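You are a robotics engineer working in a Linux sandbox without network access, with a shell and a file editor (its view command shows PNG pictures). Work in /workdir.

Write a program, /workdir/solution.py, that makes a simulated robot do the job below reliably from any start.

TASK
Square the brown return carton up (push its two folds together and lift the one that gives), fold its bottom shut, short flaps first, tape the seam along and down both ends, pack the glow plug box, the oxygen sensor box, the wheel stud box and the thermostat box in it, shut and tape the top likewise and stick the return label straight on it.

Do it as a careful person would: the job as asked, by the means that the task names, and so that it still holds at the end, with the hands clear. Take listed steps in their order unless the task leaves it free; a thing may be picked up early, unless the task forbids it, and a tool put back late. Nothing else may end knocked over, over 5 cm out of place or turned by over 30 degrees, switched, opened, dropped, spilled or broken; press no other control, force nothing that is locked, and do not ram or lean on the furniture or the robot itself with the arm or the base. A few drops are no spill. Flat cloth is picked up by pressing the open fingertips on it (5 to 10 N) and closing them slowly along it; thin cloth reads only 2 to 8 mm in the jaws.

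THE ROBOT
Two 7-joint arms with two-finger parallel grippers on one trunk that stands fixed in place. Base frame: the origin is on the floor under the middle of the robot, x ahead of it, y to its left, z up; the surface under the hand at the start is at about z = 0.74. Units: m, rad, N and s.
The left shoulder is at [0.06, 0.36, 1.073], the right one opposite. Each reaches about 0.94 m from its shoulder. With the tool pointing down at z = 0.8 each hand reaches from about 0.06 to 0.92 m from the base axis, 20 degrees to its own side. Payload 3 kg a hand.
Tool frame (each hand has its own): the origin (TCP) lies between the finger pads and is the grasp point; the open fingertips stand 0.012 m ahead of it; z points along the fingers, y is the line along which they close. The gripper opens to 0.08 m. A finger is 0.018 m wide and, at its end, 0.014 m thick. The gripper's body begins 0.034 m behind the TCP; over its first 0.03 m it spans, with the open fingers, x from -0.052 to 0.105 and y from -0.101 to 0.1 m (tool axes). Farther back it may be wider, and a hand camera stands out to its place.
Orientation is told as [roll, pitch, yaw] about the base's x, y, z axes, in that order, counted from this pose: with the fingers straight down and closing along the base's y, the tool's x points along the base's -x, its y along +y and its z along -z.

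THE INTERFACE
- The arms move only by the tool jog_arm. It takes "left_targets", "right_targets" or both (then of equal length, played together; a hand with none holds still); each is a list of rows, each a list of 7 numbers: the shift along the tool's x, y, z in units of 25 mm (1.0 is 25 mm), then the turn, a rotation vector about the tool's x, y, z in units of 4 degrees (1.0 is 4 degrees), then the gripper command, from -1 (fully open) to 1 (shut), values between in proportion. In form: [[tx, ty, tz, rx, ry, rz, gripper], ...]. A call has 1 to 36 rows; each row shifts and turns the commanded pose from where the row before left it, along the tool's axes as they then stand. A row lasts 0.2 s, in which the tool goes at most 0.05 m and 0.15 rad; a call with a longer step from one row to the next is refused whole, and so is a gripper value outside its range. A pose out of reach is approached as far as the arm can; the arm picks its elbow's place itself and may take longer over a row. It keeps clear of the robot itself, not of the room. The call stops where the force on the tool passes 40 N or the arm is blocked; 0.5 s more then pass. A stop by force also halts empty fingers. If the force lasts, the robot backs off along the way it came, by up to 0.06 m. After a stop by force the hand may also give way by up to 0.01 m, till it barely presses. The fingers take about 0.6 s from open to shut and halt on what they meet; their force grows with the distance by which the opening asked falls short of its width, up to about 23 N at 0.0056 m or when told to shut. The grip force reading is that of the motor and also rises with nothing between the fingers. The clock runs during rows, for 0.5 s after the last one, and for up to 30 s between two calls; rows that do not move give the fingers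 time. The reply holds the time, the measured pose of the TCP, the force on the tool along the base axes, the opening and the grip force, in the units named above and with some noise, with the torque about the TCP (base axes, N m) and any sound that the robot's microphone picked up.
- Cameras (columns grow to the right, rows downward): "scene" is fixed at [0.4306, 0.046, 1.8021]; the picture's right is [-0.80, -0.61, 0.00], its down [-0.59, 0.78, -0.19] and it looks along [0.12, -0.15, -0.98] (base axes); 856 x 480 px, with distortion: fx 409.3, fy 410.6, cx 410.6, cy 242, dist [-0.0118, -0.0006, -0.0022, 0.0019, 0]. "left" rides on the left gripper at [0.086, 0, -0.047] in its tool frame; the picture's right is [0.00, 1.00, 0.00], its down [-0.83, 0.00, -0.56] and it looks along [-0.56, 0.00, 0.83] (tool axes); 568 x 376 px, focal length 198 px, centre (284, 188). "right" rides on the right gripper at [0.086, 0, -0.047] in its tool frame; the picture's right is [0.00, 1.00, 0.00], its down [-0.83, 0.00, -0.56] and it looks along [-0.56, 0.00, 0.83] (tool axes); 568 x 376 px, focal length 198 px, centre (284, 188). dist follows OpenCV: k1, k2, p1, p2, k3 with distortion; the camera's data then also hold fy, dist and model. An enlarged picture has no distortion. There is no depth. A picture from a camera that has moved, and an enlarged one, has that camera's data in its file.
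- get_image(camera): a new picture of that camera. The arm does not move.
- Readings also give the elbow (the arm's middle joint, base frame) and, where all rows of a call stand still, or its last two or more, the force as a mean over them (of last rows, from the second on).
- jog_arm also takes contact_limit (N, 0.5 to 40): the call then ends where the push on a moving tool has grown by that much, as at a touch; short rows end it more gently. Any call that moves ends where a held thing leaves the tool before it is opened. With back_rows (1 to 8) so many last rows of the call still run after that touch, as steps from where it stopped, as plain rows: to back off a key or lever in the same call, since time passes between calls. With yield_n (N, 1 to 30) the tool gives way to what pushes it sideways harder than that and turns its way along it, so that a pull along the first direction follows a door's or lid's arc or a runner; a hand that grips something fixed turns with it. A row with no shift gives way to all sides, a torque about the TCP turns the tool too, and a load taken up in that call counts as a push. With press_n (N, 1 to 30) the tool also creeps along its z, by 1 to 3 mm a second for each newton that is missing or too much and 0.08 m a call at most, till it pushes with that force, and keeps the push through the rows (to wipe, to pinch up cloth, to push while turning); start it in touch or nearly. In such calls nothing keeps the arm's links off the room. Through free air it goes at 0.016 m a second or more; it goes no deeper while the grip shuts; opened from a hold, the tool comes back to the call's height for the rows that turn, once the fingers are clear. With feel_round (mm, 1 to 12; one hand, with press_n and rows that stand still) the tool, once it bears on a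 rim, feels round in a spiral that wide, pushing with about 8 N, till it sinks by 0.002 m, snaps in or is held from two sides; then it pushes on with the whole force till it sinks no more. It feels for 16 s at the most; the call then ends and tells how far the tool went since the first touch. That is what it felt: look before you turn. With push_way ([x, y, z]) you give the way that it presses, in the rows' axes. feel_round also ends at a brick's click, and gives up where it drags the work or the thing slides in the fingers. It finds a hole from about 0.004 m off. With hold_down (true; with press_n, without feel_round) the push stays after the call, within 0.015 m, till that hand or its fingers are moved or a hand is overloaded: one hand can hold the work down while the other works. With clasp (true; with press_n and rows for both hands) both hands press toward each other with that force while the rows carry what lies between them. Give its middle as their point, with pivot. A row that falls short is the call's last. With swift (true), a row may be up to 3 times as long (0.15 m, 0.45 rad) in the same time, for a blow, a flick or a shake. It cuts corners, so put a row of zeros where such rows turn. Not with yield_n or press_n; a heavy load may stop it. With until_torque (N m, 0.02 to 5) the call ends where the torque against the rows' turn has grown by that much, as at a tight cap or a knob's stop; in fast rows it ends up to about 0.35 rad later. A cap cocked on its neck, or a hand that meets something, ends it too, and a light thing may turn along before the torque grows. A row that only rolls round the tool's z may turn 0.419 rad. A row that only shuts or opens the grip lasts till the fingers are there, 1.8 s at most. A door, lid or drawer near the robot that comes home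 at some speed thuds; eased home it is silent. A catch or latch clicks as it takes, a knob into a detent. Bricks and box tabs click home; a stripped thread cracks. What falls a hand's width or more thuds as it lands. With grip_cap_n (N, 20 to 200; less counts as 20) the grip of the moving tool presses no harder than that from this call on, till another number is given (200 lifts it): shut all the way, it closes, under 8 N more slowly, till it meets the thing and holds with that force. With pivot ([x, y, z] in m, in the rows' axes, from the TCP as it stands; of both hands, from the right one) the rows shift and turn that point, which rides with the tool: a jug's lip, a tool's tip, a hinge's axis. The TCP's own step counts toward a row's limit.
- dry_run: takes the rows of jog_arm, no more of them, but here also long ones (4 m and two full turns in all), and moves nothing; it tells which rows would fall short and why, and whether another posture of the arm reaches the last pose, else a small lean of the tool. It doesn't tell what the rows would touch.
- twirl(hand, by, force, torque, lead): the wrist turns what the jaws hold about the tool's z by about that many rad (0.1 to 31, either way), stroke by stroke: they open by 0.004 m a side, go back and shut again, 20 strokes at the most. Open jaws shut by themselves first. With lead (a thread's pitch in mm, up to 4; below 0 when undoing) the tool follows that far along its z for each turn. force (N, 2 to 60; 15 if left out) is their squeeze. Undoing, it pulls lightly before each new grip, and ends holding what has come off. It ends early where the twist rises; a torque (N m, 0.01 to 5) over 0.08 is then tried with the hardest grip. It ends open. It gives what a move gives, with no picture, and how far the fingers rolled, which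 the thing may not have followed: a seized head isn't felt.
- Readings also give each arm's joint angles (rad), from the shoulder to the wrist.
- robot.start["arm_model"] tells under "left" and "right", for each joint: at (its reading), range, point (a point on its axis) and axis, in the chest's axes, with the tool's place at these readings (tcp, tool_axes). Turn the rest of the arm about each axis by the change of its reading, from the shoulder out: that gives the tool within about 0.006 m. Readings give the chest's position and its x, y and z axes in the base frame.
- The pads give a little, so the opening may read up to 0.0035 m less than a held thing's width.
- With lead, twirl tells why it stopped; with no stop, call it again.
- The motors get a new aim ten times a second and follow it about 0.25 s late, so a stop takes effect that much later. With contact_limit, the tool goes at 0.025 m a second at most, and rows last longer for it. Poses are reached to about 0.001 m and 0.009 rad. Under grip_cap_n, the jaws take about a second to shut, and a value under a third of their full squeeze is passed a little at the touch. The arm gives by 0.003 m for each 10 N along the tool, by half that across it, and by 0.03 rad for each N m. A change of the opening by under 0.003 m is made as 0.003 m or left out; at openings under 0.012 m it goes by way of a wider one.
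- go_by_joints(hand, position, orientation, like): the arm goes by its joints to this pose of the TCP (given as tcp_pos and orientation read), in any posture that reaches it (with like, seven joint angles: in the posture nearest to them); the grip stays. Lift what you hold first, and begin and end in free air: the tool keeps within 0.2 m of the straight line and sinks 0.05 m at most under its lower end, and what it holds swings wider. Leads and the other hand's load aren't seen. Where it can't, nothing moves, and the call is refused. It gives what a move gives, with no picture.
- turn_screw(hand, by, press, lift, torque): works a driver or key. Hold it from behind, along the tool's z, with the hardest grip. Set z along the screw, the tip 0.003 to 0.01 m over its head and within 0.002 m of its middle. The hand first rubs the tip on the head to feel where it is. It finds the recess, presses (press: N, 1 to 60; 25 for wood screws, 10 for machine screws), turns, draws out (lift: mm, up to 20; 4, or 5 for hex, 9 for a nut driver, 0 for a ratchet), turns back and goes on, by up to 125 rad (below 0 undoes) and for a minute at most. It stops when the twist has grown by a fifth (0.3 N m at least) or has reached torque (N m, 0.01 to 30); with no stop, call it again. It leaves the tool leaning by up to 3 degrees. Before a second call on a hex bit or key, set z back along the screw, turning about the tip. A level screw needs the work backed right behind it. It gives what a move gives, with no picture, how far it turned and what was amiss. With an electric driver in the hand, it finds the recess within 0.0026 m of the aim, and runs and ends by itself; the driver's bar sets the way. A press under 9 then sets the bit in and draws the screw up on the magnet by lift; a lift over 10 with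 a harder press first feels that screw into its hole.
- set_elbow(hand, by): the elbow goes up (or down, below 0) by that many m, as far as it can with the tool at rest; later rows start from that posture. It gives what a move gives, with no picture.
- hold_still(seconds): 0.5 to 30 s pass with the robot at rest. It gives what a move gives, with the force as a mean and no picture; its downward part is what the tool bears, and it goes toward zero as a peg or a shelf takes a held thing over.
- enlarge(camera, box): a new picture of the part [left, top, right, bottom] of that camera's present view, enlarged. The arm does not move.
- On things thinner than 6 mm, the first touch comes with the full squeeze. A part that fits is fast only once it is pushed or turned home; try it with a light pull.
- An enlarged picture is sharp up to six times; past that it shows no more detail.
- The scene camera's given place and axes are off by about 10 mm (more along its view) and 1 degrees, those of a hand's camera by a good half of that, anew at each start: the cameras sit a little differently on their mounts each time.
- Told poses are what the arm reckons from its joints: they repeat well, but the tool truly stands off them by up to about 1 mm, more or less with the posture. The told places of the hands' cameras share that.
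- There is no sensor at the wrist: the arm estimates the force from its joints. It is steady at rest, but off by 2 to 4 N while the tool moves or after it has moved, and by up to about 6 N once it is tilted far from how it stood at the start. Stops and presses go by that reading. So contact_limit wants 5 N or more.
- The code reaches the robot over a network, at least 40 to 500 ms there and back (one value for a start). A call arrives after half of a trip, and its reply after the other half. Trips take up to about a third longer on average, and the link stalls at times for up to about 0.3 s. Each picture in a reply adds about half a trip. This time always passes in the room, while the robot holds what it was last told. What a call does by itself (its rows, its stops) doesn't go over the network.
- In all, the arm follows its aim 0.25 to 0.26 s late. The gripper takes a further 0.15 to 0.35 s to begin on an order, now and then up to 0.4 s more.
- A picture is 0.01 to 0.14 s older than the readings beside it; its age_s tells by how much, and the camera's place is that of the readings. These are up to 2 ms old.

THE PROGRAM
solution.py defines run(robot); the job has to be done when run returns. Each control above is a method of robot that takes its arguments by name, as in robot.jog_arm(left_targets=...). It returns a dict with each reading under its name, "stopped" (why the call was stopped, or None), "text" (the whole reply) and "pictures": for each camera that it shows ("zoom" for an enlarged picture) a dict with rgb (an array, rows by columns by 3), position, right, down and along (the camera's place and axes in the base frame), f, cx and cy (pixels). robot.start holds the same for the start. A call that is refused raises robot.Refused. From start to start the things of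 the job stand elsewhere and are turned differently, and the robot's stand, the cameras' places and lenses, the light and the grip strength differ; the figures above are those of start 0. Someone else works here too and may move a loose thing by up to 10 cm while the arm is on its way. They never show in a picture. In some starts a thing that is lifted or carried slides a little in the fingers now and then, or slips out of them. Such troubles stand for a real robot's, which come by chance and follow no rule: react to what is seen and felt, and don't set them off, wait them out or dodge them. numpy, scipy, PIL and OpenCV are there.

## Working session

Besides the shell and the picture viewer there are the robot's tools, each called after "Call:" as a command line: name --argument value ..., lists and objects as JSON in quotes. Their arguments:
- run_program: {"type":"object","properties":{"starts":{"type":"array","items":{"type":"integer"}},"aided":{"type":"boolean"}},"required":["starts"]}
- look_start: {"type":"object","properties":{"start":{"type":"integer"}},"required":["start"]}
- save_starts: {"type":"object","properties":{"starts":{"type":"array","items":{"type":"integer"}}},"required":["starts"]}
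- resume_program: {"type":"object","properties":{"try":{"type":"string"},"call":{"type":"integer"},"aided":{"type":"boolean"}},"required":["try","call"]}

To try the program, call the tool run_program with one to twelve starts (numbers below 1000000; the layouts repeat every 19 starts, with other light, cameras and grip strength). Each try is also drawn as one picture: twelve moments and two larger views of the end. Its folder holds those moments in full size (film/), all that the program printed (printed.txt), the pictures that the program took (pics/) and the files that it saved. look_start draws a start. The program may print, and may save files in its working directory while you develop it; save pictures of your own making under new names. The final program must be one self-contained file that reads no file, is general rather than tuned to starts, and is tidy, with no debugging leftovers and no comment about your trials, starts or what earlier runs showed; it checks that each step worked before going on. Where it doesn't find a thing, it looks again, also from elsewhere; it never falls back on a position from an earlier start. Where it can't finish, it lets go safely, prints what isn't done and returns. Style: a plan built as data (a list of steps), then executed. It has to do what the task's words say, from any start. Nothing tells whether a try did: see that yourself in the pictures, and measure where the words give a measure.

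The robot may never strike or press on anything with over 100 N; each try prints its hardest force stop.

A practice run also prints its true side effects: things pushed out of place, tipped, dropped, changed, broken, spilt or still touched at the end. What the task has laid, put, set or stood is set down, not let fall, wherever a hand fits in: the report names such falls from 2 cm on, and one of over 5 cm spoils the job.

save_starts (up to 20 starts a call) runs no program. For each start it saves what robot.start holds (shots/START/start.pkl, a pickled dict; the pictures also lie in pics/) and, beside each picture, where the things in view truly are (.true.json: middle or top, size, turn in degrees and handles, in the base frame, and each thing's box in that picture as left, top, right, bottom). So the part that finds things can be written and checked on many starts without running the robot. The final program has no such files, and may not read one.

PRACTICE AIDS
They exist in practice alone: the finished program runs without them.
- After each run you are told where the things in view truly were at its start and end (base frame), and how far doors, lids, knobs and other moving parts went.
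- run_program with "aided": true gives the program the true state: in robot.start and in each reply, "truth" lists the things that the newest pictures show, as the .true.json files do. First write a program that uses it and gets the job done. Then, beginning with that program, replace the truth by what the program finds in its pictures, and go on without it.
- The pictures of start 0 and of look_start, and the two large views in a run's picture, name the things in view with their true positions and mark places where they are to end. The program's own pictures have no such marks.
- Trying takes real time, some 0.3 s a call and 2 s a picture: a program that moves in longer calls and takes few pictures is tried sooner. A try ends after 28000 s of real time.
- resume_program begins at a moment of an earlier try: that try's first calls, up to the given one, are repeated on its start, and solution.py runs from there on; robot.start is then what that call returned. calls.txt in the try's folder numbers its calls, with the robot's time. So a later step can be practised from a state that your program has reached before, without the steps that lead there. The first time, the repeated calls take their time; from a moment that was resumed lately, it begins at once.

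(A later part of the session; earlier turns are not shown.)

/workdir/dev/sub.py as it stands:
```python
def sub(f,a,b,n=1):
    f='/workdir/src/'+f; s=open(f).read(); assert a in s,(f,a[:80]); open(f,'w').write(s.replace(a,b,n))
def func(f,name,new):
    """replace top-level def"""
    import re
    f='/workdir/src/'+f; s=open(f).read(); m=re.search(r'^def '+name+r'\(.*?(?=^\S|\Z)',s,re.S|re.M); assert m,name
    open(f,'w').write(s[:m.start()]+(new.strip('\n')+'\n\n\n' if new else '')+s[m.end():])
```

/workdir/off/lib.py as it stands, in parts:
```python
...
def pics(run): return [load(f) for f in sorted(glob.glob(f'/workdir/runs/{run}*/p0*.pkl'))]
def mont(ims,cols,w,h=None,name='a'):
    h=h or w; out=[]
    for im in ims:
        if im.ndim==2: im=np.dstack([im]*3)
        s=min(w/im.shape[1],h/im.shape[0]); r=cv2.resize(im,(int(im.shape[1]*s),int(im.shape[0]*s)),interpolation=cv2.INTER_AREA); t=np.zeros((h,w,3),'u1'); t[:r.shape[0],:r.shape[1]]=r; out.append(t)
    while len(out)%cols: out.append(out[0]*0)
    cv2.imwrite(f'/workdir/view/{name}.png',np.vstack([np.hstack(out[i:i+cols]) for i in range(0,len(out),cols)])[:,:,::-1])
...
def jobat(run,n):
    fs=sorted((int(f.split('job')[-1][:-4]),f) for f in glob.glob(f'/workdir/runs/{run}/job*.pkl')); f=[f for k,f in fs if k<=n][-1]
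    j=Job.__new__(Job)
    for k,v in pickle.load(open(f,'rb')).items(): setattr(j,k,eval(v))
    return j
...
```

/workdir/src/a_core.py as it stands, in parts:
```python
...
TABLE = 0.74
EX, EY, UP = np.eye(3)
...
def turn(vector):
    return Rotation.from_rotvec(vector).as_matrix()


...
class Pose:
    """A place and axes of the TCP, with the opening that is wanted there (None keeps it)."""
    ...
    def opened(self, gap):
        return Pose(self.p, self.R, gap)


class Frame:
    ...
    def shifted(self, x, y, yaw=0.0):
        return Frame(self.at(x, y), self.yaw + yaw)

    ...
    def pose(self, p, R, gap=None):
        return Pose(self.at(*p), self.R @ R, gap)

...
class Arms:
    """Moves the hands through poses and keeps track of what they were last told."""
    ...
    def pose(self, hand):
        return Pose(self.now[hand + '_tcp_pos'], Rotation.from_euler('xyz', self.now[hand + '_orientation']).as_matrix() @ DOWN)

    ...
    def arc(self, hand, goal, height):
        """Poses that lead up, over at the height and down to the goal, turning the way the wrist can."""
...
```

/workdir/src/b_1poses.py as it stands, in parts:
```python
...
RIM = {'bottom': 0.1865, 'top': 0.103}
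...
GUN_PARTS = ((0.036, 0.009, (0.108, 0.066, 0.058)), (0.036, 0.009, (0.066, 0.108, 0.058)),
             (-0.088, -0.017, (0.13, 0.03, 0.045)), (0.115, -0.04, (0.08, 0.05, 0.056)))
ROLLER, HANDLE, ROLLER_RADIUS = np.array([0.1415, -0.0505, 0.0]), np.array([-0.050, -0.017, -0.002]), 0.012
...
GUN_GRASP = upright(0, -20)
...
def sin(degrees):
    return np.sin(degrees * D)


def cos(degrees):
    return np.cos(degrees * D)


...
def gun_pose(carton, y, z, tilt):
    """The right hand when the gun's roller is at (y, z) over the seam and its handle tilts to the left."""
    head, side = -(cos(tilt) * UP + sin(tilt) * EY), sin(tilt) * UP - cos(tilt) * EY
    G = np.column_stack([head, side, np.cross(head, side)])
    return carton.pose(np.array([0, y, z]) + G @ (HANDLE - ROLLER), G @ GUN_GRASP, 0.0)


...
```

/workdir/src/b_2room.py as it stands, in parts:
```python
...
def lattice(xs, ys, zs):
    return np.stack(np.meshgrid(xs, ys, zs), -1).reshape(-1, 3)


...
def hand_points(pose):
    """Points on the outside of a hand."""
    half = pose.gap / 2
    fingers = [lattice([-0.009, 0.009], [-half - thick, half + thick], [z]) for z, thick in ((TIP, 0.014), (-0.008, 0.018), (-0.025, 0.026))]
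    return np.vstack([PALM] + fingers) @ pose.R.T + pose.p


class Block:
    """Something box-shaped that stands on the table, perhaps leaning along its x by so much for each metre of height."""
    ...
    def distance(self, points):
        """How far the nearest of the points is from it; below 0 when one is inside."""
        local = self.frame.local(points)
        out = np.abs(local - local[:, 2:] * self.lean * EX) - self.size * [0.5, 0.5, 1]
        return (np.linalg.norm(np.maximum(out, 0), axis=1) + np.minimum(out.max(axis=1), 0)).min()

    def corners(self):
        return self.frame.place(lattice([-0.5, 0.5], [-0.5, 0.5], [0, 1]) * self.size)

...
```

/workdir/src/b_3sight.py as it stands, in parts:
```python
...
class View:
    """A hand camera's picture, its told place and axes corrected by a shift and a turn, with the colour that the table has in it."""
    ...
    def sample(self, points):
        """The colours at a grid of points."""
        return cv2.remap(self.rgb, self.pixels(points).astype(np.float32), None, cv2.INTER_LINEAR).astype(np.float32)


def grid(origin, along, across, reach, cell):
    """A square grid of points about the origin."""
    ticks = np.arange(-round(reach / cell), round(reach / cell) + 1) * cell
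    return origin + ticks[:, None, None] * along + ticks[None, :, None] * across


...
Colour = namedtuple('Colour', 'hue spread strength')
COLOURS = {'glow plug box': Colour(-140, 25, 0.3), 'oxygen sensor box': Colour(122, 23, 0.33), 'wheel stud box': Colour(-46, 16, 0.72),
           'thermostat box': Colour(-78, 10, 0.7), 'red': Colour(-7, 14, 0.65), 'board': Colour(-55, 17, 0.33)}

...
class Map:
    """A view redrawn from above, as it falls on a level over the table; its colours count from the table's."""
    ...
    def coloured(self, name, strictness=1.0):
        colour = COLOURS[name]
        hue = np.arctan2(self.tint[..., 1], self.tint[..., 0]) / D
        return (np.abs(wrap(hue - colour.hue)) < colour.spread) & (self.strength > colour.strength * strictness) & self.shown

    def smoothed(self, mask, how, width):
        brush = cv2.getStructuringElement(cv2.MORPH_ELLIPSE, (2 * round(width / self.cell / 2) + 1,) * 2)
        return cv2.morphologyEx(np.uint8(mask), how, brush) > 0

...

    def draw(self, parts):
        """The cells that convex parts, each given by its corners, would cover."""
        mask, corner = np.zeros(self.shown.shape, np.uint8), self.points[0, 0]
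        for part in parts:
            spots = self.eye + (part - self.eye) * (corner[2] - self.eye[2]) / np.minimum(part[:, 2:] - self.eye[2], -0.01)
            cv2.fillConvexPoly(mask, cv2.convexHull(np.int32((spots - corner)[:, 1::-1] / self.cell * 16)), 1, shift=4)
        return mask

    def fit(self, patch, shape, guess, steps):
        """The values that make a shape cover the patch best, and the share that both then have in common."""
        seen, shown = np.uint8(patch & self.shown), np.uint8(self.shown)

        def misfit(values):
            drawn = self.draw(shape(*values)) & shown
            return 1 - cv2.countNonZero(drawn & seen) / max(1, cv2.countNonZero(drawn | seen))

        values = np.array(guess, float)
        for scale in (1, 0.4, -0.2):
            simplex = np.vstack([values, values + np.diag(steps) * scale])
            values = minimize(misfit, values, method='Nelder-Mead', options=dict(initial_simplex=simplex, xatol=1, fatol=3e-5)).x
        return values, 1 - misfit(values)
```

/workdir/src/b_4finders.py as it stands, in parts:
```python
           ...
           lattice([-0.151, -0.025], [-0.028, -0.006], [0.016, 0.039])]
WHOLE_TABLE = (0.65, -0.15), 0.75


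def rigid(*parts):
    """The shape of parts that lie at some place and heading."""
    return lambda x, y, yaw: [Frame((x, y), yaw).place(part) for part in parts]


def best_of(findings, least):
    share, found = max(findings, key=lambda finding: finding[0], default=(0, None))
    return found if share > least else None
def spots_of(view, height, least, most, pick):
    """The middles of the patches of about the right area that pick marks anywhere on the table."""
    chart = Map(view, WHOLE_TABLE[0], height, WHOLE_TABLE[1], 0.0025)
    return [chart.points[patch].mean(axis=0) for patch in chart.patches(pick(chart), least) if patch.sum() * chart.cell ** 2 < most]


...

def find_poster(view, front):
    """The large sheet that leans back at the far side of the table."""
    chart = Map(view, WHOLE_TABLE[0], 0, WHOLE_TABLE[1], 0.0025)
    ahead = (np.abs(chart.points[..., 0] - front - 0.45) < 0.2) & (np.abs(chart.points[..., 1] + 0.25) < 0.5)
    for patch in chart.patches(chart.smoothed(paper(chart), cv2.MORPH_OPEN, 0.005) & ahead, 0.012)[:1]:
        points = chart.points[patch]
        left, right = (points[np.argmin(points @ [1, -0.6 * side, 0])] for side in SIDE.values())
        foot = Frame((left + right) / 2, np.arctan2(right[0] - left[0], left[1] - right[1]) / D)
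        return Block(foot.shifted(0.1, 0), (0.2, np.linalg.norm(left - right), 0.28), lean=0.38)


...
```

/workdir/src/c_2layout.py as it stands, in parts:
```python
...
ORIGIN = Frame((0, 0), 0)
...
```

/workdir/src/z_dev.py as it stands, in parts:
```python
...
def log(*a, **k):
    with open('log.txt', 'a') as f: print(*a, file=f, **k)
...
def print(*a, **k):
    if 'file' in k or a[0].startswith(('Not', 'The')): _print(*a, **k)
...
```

```bash
cd /workdir; cat > off/g6.py <<'E'
exec(open('/workdir/off/lib.py').read())
GP=np.vstack([Block(ORIGIN.shifted(x,y),s).corners() for x,y,s in GUN_PARTS])-UP*(TABLE+0.029)
def gunpts(pose): G=pose.R@GUN_GRASP.T; return pose.p+(GP-HANDLE)@G.T
for run in sorted(glob.glob('/workdir/runs/095_*')):
    j=jobat(run.split('/')[-1],130); A=Arms.__new__(Arms); g=j.gun.pose(HANDLE+UP*0.059,GUN_GRASP,0.0); A.aim={'right':g}
    out=[]
    for end in RIM:
        rim=RIM[end]; way=A.arc('right',gun_pose(j.station,-0.136-0.05,rim,-50),0.1)
        P=np.vstack([np.vstack([gunpts(p),hand_points(p.opened(0.03))]) for p in way])
        out+=[P[:,2].min()-TABLE, Block(j.station,(0.18,0.25,rim+0.07)).distance(P), j.poster.distance(P)]
    print(run[-3:],round(j.front,2),j.gun.o[:2],round(j.gun.yaw),np.array(out),np.array([gunpts(p).mean(0) for p in way])[:,[0,2]].T.round(2).tolist())
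E
python3 off/g6.py; python3 - <<'E'
exec(open('/workdir/off/lib.py').read())
ims=[]
for r in sorted(glob.glob('/workdir/runs/09[34]_*')):
    for d in pics(r.split('/')[-1]):
        if d['tag'].startswith('fallen') and 'box' in d['kw'] and d['all']['red tape gun']['tilt']>10: ims.append(d['pic']['rgb']); t=d['all']['red tape gun']; print(r[-12:],t['centre'],t['yaw'],t['tilt'],t['handles'],d['pic']['rgb'].shape)
mont(ims,5,380,380)
E
```

```text
140 0.35 [ 0.61 -0.6 ] 6 [0.07 0.03 0.17 0.06 0.03 0.17] [[0.64, 0.63, 0.6, 0.58, 0.59, 0.59], [0.84, 0.88, 0.9, 0.89, 0.89, 0.89]]
141 0.54 [ 0.76 -0.53] 12 [0.07 0.03 0.14 0.06 0.03 0.14] [[0.78, 0.75, 0.71, 0.69, 0.68, 0.68], [0.84, 0.88, 0.89, 0.89, 0.89, 0.89]]
142 0.4 [ 0.62 -0.54] 6 [0.07 0.02 0.19 0.06 0.02 0.18] [[0.64, 0.63, 0.6, 0.59, 0.6, 0.6], [0.84, 0.88, 0.9, 0.89, 0.89, 0.89]]
144 0.35 [ 0.63 -0.51] 33 [0.07 0.01 0.11 0.06 0.01 0.11] [[0.66, 0.62, 0.58, 0.56, 0.55, 0.55], [0.84, 0.87, 0.89, 0.89, 0.89, 0.89]]
145 0.45 [ 0.75 -0.6 ] 29 [0.07 0.04 0.09 0.06 0.04 0.09] [[0.78, 0.73, 0.67, 0.63, 0.61, 0.61], [0.84, 0.87, 0.89, 0.89, 0.89, 0.89]]
146 0.49 [ 0.7  -0.56] -17 [0.07 0.03 0.17 0.06 0.04 0.17] [[0.72, 0.72, 0.69, 0.66, 0.66, 0.66], [0.84, 0.88, 0.9, 0.9, 0.89, 0.89]]
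151 0.49 [ 0.83 -0.6 ] 7 [0.07 0.04 0.06 0.06 0.04 0.06] [[0.86, 0.81, 0.74, 0.69, 0.66, 0.66], [0.84, 0.88, 0.9, 0.89, 0.89, 0.89]]
154 0.4 [ 0.63 -0.54] -4 [0.07 0.01 0.16 0.06 0.02 0.16] [[0.65, 0.64, 0.62, 0.6, 0.61, 0.61], [0.84, 0.88, 0.9, 0.9, 0.89, 0.89]]
155 0.4 [ 0.68 -0.66] 28 [0.07 0.04 0.09 0.06 0.04 0.09] [[0.71, 0.67, 0.62, 0.6, 0.59, 0.59], [0.84, 0.87, 0.89, 0.89, 0.89, 0.89]]
156 0.45 [ 0.69 -0.63] 7 [0.07 0.04 0.19 0.06 0.04 0.19] [[0.72, 0.69, 0.65, 0.62, 0.61, 0.61], [0.84, 0.88, 0.9, 0.89, 0.89, 0.89]]
157 0.45 [ 0.73 -0.57] 9 [0.07 0.03 0.14 0.06 0.03 0.14] [[0.75, 0.72, 0.66, 0.63, 0.61, 0.61], [0.84, 0.88, 0.89, 0.89, 0.89, 0.89]]
158 0.25 [ 0.47 -0.58] 6 [0.07 0.02 0.18 0.06 0.02 0.17] [[0.49, 0.49, 0.48, 0.47, 0.49, 0.49], [0.84, 0.88, 0.89, 0.89, 0.89, 0.89]]
/093_start82 [0.508, -0.699, 0.789] 105.0 90 [[0.533, -0.789, 0.772]] (376, 568, 3)
/093_start82 [0.508, -0.699, 0.789] 105.0 90 [[0.533, -0.789, 0.772]] (376, 568, 3)
/093_start82 [0.508, -0.699, 0.789] 105.0 90 [[0.533, -0.789, 0.772]] (376, 568, 3)
/094_start76 [0.581, -0.507, 0.791] -106.0 90 [[0.606, -0.419, 0.766]] (376, 568, 3)
/094_start76 [0.581, -0.507, 0.791] -106.0 90 [[0.606, -0.419, 0.766]] (376, 568, 3)
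/094_start76 [0.581, -0.507, 0.791] -106.0 90 [[0.606, -0.419, 0.766]] (376, 568, 3)
/094_start79 [0.52, -0.544, 0.77] 15.0 174 [[0.425, -0.552, 0.767]] (376, 568, 3)
/094_start79 [0.52, -0.544, 0.77] 15.0 174 [[0.425, -0.552, 0.767]] (376, 568, 3)
/094_start79 [0.52, -0.544, 0.77] 15.0 174 [[0.425, -0.552, 0.767]] (376, 568, 3)
/094_start82 [0.494, -0.461, 0.774] 30.0 174 [[0.405, -0.492, 0.765]] (376, 568, 3)
/094_start82 [0.494, -0.461, 0.774] 30.0 174 [[0.405, -0.492, 0.765]] (376, 568, 3)
/094_start82 [0.494, -0.461, 0.774] 30.0 174 [[0.405, -0.492, 0.765]] (376, 568, 3)
/094_start84 [0.562, -0.501, 1.058] 176.0 89 [[0.593, -0.501, 1.148]] (376, 568, 3)
/094_start84 [0.562, -0.501, 1.058] 176.0 89 [[0.593, -0.501, 1.148]] (376, 568, 3)
/094_start84 [0.562, -0.501, 1.058] 176.0 89 [[0.593, -0.501, 1.148]] (376, 568, 3)
/094_start91 [0.584, -0.638, 0.768] 134.0 176 [[0.636, -0.716, 0.761]] (376, 568, 3)
/094_start91 [0.584, -0.638, 0.768] 134.0 176 [[0.636, -0.716, 0.761]] (376, 568, 3)
/094_start91 [0.584, -0.638, 0.768] 134.0 176 [[0.636, -0.716, 0.761]] (376, 568, 3)
```

View /workdir/view/a.png

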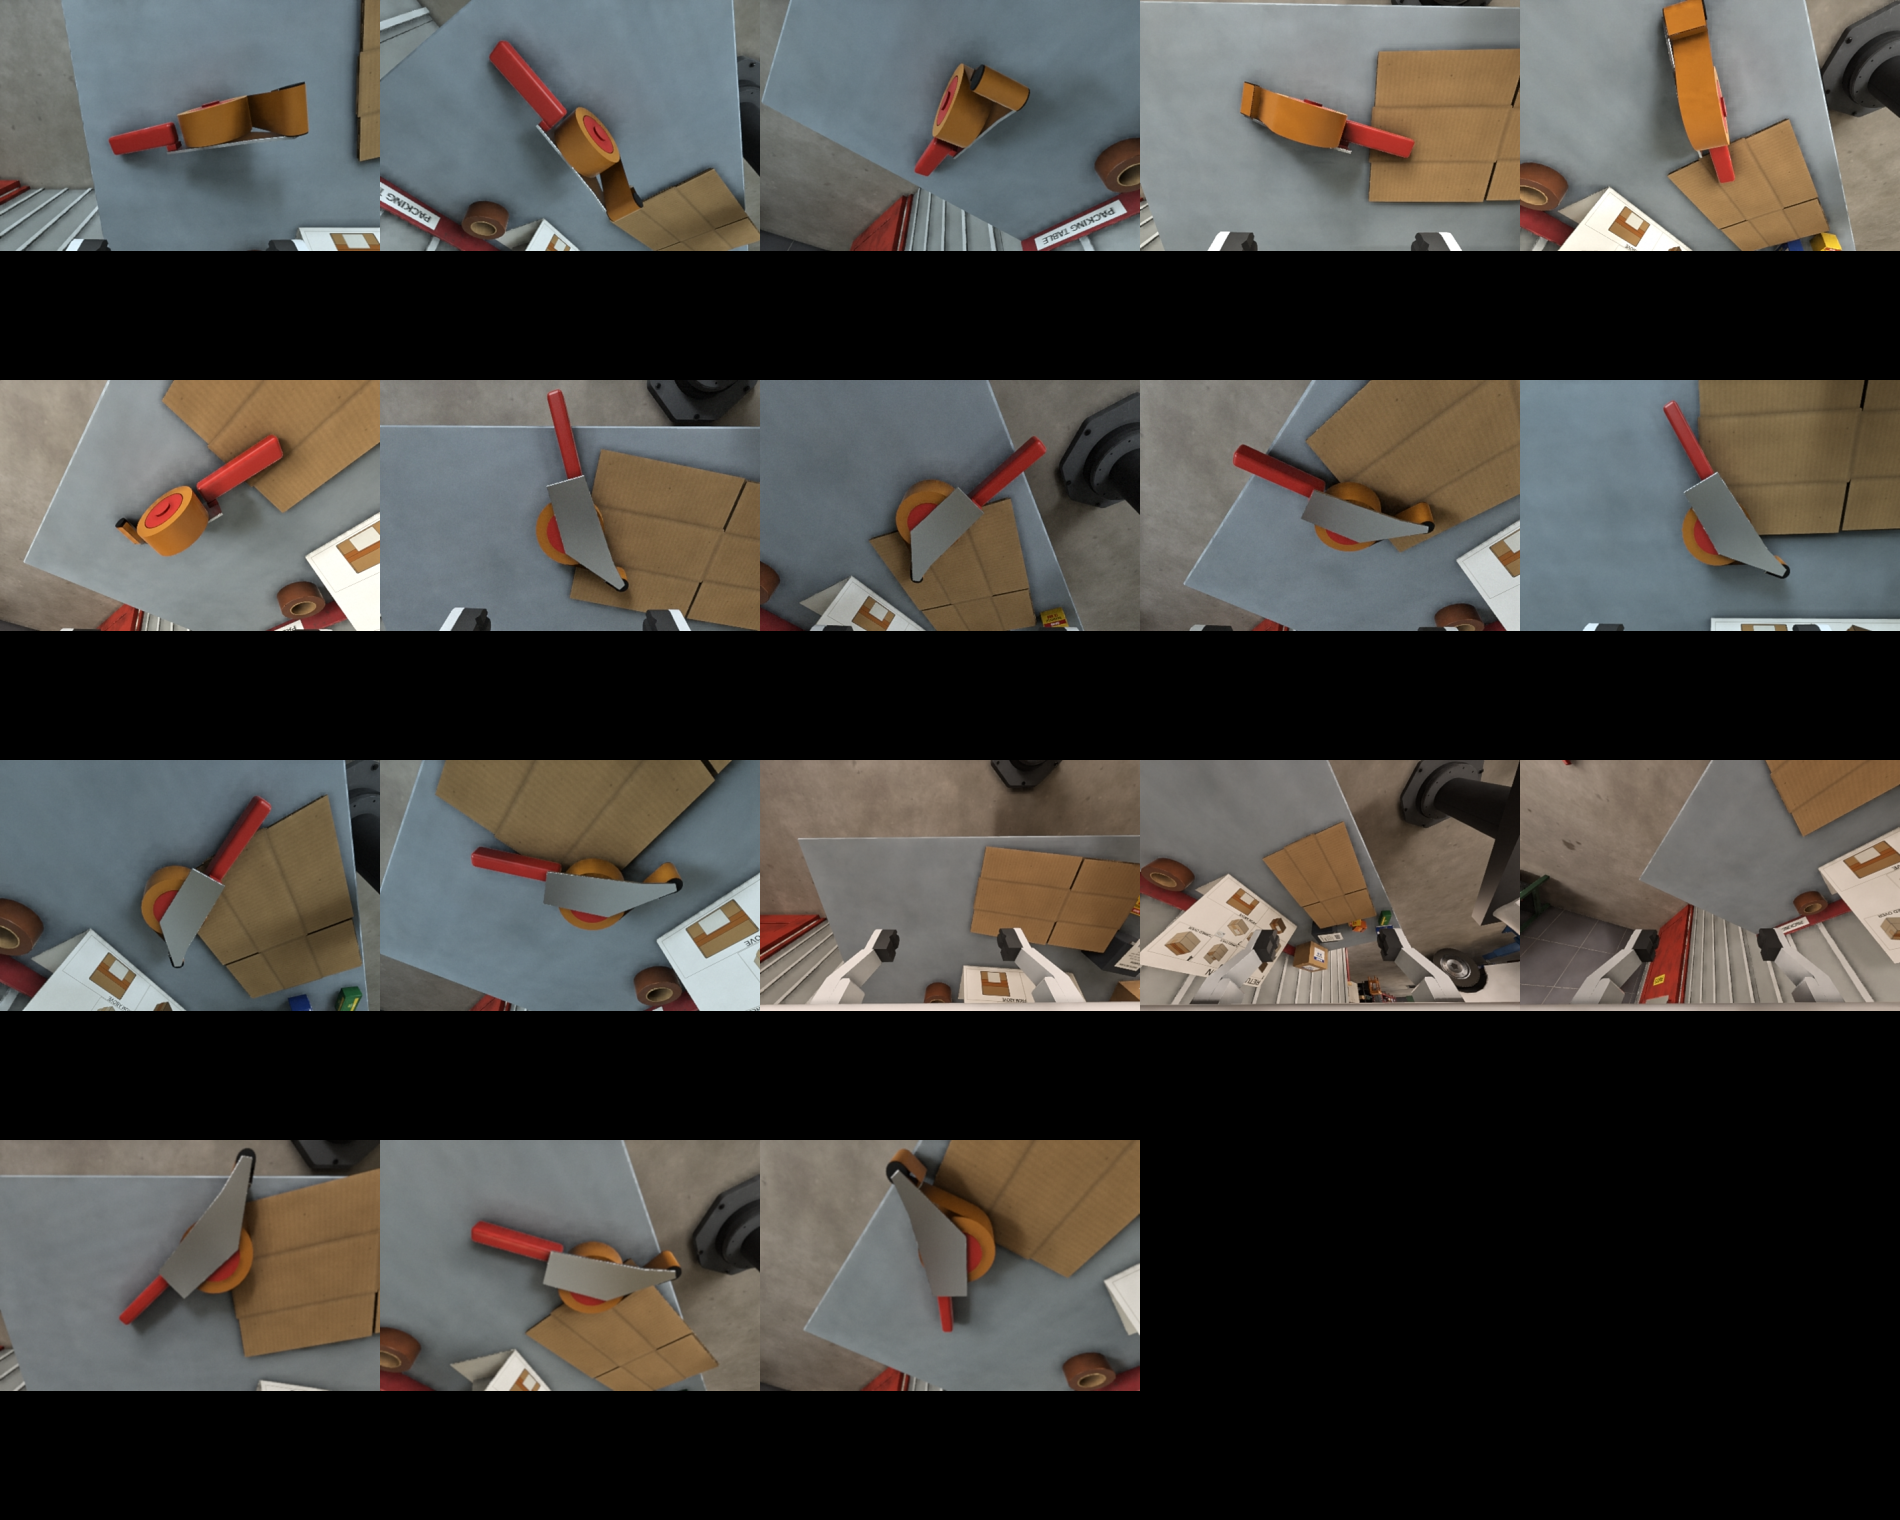

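```bash
cd /workdir; cat > off/g7.py <<'E'
exec(open('/workdir/off/lib.py').read())
def fallen():
    out={}
    for r in sorted(glob.glob('/workdir/runs/09[34]_*')):
        r=r.split('/')[-1]; j=jobat(r,999)
        for d in pics(r):
            t=d['all'].get('red tape gun')
            if d['tag'].startswith('fallen') and 'box' in d['kw'] and t['centre'][2]<0.9: out.setdefault((r,d['tag']),[t]).append(View(d['pic'],*j.cameras['right']))
    return out
if __name__=='__main__':
    F=fallen(); ims=[]
    for k,(t,*V) in F.items():
        print(k,t['centre'],t['yaw'],t['tilt'],t['handles'],len(V))
        c=np.array(t['centre']); h=np.array(t['handles'][0])-c
        if t['tilt']>170 or t['tilt']<5 and len(ims)<2:
            s=-1 if t['tilt']>90 else 1
            a=np.arctan2(-h[1],-h[0])-s*np.arctan2(0.017,0.091); gx=np.array([np.cos(a),np.sin(a),0]); gy=s*np.cross(UP,gx)
            im=np.uint8(V[0].sample(grid(c+UP*0.027,-gy,gx,0.17,0.0005)))[170:510].copy()
            for i in range(-16,17,2): im[:,340+i*20]=im[:,340+i*20]*0.7 if i%10 else 255
            for i in range(-8,9,2): im[170+i*20]=im[170+i*20]*0.7 if i else 255
            ims.append(im)
        m=Map(V[0],c,0.04,0.17,0.002); hue=np.arctan2(m.tint[...,1],m.tint[...,0])/D; k=(m.strength>0.8)&(hue<-30)
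        print('  tape',np.percentile(hue[k],[5,50,95]),np.percentile(m.strength[k],[5,50,95]))
    mont(ims,2,681,340)
E
python3 off/g7.py
```

```text
('093_start82', 'fallen0') [0.508, -0.699, 0.789] 105.0 90 [[0.533, -0.789, 0.772]] 3
  tape [-62.43 -59.81 -54.61] [0.96 1.11 1.41]
('094_start76', 'fallen0') [0.581, -0.507, 0.791] -106.0 90 [[0.606, -0.419, 0.766]] 3
  tape [-62.76 -59.83 -55.52] [0.88 1.05 1.15]
('094_start79', 'fallen0') [0.62, -0.47, 0.779] -129.0 2 [[0.666, -0.387, 0.782]] 3
  tape [-62.24 -60.33 -47.33] [0.89 1.09 1.17]
('094_start79', 'fallen1') [0.52, -0.544, 0.77] 15.0 174 [[0.425, -0.552, 0.767]] 3
  tape [-60.86 -58.6  -45.51] [0.85 1.03 1.11]
('094_start82', 'fallen0') [0.613, -0.7, 0.769] 74.0 0 [[0.603, -0.795, 0.769]] 3
  tape [-60.34 -57.65 -43.42] [0.88 1.02 1.12]
('094_start82', 'fallen1') [0.494, -0.461, 0.774] 30.0 174 [[0.405, -0.492, 0.765]] 3
  tape [-60.48 -58.08 -44.15] [0.86 1.03 1.11]
('094_start84', 'fallen0') [0.65, -0.506, 0.772] 86.0 4 [[0.662, -0.6, 0.765]] 3
  tape [-63.77 -61.98 -45.75] [0.9  1.09 1.18]
('094_start84', 'fallen1') [0.585, -0.451, 0.773] 48.0 6 [[0.536, -0.532, 0.763]] 3
  tape [-64.27 -62.7  -44.25] [0.87 1.1  1.17]
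('094_start91', 'fallen0') [0.584, -0.638, 0.768] 134.0 176 [[0.636, -0.716, 0.761]] 3
  tape [-60.21 -58.5  -43.94] [0.86 1.02 1.08]
```

View /workdir/view/a.png

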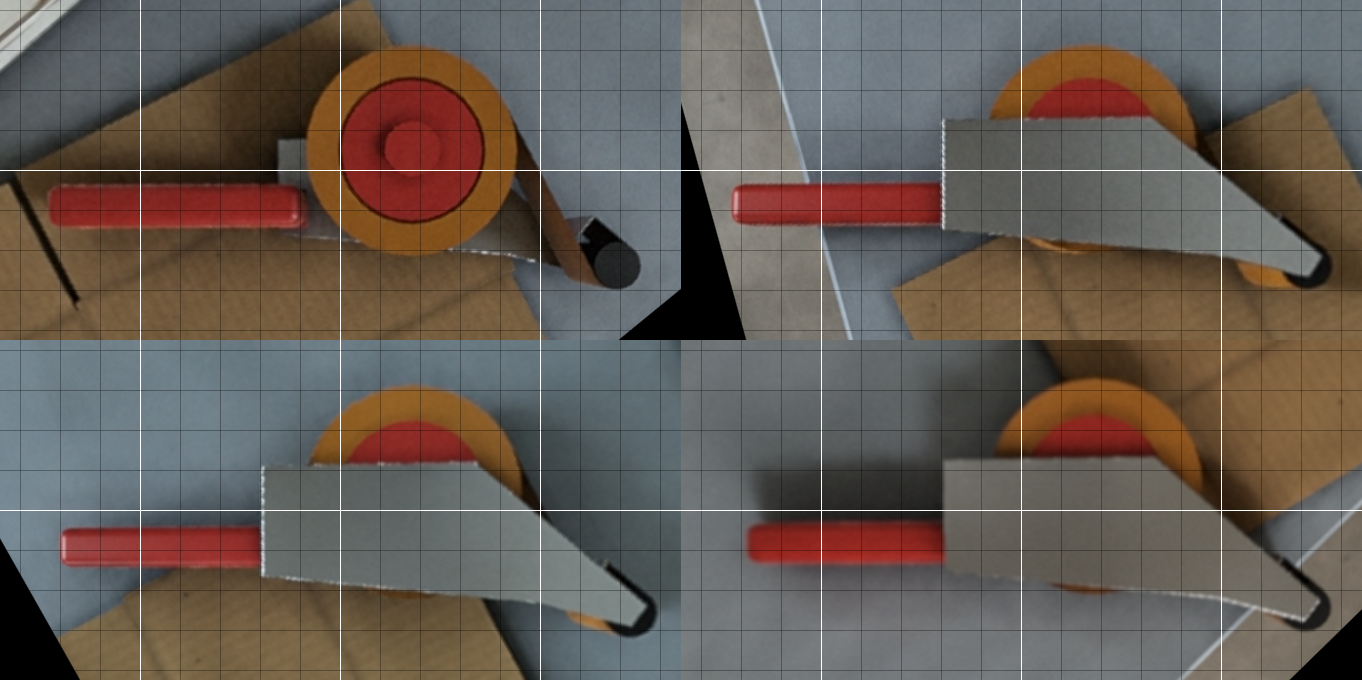

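```bash
cd /workdir; python3 - <<'E'
exec(open('/workdir/dev/sub.py').read())
sub('b_3sight.py',"'board': Colour(-55, 17, 0.33)}","'tape': Colour(-57, 15, 0.78), 'board': Colour(-55, 17, 0.33)}")
sub('b_3sight.py',"""        values = np.array(guess, float)
        for scale in (1, 0.4, -0.2):
            simplex = np.vstack([values, values + np.diag(steps) * scale])
            values = minimize(misfit, values, method='Nelder-Mead', options=dict(initial_simplex=simplex, xatol=1, fatol=3e-5)).x
        return values, 1 - misfit(values)
""","""        values = descend(misfit, guess, steps)
        return values, 1 - misfit(values)


def descend(misfit, values, steps):
    for scale in (1, 0.4, -0.2):
        simplex = np.vstack([values, values + np.diag(steps) * scale])
        values = minimize(misfit, values, method='Nelder-Mead', options=dict(initial_simplex=simplex, xatol=1, fatol=3e-5)).x
    return values
""")
sub('b_4finders.py',"""def find_poster(""",'''def red_spots(view):
    """The red patches that have tape beside them."""
    def beside_tape(chart):
        tape = chart.smoothed(chart.smoothed(chart.coloured('tape'), cv2.MORPH_OPEN, 0.008), cv2.MORPH_DILATE, 0.14)
        return chart.smoothed(chart.smoothed(chart.coloured('red'), cv2.MORPH_OPEN, 0.008) & tape, cv2.MORPH_DILATE, 0.05)
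    return spots_of(view, 0.04, 0.003, 0.06, beside_tape)


def paint_gun(chart, gun):
    """The cells where a gun at this pose would show red, and those where it would show tape."""
    eye = (chart.eye - gun.p) @ gun.R
    parts = sorted(GUN_BODY, key=lambda part: -np.linalg.norm(part[1][0] + part[1][-1] - 2 * eye))
    cells = np.zeros(chart.shown.shape, np.uint8)
    for paint, corners in parts + GUN_FACE * int(eye[2] > 0.026) + GUN_BACK * int(eye[2] < -0.029):
        chart.draw([corners @ gun.R.T + gun.p], cells, paint)
    return cells


def middle_of_red(charts, paintings):
    """The point nearest to the rays through the middle of the red in each picture."""
    rays = [chart.points[cells == RED].sum(axis=0) - chart.eye * (cells == RED).sum() - UP * 1e-9 for chart, cells in zip(charts, paintings)]
    across = [np.eye(3) - np.outer(ray, ray) / (ray @ ray) for ray in rays]
    return np.linalg.lstsq(sum(across), sum(A @ chart.eye for A, chart in zip(across, charts)), rcond=None)[0]


def find_fallen_gun(views, near):
    """The middle and the axes of a tape gun that lies anyhow near a spot, from pictures from several sides."""
    def fitter(cell):
        charts = [Map(view, near, 0.04, 0.24, cell) for view in views]
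        seen = [np.uint8(RED * chart.coloured('red') + TAPE * chart.coloured('tape')) for chart in charts]

        def counts(gun):
            painted = [paint_gun(chart, gun) * chart.shown for chart in charts]
            return sum(int(drawn[drawn == cells].sum()) for drawn, cells in zip(painted, seen)), sum(int(drawn.sum()) for drawn in painted)

        def misfit(gun):
            right, drawn = counts(gun)
            return (drawn - 2 * right) * cell ** 2

        def refine(gun):
            def moved(by):
                return Pose(gun.p + by[:3], gun.R @ turn(by[3:]))
            return moved(descend(lambda by: misfit(moved(by)), np.zeros(6), np.array([3, 3, 3, 80, 50, 50]) * cell))
        return charts, seen, counts, misfit, refine

    charts, seen, _, misfit, refine = fitter(0.004)
    middle = middle_of_red(charts, seen)
    turns = Rotation.from_euler('xyz', lattice(np.arange(0, 360, 45), [-50, -25, 0, 25, 50], np.arange(0, 360, 20)) * D).as_matrix()
    guesses = [Pose(2 * middle - middle_of_red(charts, [paint_gun(chart, Pose(middle, R)) for chart in charts]), R) for R in turns]
    gun = min(map(refine, sorted(guesses, key=misfit)[:6]), key=misfit)
    _, _, counts, _, refine = fitter(0.0015)
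    gun = refine(gun)
    right, drawn = counts(gun)
    log('   gun fit %.2f %.4f' % (right / max(drawn, 1), drawn * 0.0015 ** 2 / len(views)))
    return gun if right > 0.8 * drawn else None


def find_poster(''')
sub('b_3sight.py','''    def draw(self, parts):
        """The cells that convex parts, each given by its corners, would cover."""
        mask, corner = np.zeros(self.shown.shape, np.uint8), self.points[0, 0]''','''    def draw(self, parts, mask=None, paint=1):
        """The cells that convex parts, each given by its corners, would cover."""
        mask, corner = np.zeros(self.shown.shape, np.uint8) if mask is None else mask, self.points[0, 0]''')
sub('b_3sight.py',"self.cell * 16)), 1, shift=4)","self.cell * 16)), paint, shift=4)")
sub('b_4finders.py',"""WHOLE_TABLE = (0.65, -0.15), 0.75
""","""WHOLE_TABLE = (0.65, -0.15), 0.75
METAL, TAPE, RED = range(3)
RING = np.column_stack([cos(np.arange(0, 360, 20)), sin(np.arange(0, 360, 20)), np.zeros(18)])
GUN_BODY = [(RED, lattice([-0.152, -0.02], [-0.0275, -0.0065], [-0.019, 0.015])),
            (TAPE, np.vstack([[0.036, 0.009, -0.025] + 0.053 * RING, [0.036, 0.009, 0.023] - 0.053 * RING])),
            (TAPE, np.array([(x, y, z) for x, y in ((0.083, 0.035), (0.133, -0.058)) for z in (-0.025, 0.023)]))]
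GUN_FACE = [(RED, [0.036, 0.009, 0.025] + 0.036 * RING)]
GUN_BACK = [(RED, [0.036, 0.009, -0.025] + 0.036 * RING),
            (METAL, np.array([(x, y, -0.028) for x, y in ((-0.038, -0.03), (-0.038, 0.025), (0.067, 0.025), (0.151, -0.046), (0.144, -0.056))]))]
""")
E
cat > off/g8.py <<'E'
__name__='x'; exec(open('/workdir/off/g7.py').read()); import time; log=print
ims=[]
for k,(t,*V) in fallen().items():
    c=np.array(t['centre']); sp=red_spots(V[0]); t0=time.time(); s=min(sp,key=lambda s:np.linalg.norm(s-c))
    g=find_fallen_gun(V,s)
    print(k,len(sp),s-c,'%.1fs'%(time.time()-t0), g and ((g.p-c)*1000,(g.p+g.R@[-0.092,-0.017,0]-t['handles'][0])*1000,round(np.arccos(g.R[2,2])/D),t['tilt']))
E
python3 off/g8.py
```

```text
   gun fit 0.87 0.0219
('093_start82', 'fallen0') 1 [ 0.02 -0.05 -0.01] 1.3s (array([ 0.65,  3.36, -1.48]), array([-0.67,  4.71, -2.72]), 92, 90)
   gun fit 0.90 0.0205
('094_start76', 'fallen0') 1 [ 0.02  0.06 -0.01] 1.3s (array([-0.11,  0.44, -0.99]), array([-0.72, -1.76, -4.21]), 92, 90)
   gun fit 0.88 0.0259
('094_start79', 'fallen0') 1 [-0. -0.  0.] 1.4s (array([ 1.03,  0.  , -2.53]), array([-0.4 , -0.78, -2.95]), 2, 2)
   gun fit 0.84 0.0133
('094_start79', 'fallen1') 2 [-0.05  0.    0.01] 1.4s (array([ 1.14,  2.16, -2.57]), array([ 3.07,  2.53, -5.38]), 172, 174)
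   gun fit 0.86 0.0249
('094_start82', 'fallen0') 1 [0.   0.   0.01] 1.4s (array([ 0.73,  0.87, -1.56]), array([ 2.19,  2.72, -3.53]), 3, 0)
   gun fit 0.84 0.0132
('094_start82', 'fallen1') 2 [-0.05 -0.01  0.01] 1.5s (array([0.76, 3.97, 0.73]), array([ 2.68,  3.57, -3.85]), 171, 174)
   gun fit 0.89 0.0253
('094_start84', 'fallen0') 1 [0.   0.   0.01] 1.4s (array([ 2.  ,  0.21, -1.3 ]), array([ 1.6 ,  1.69, -1.94]), 6, 4)
   gun fit 0.89 0.0261
('094_start84', 'fallen1') 1 [0.   0.   0.01] 1.4s (array([0.95, 0.27, 0.33]), array([ 1.54,  1.89, -0.11]), 6, 6)
   gun fit 0.85 0.0117
('094_start91', 'fallen0') 2 [0.   0.05 0.01] 1.4s (array([-0.11,  3.8 , -0.  ]), array([-0.08,  4.75, -3.46]), 172, 176)
```

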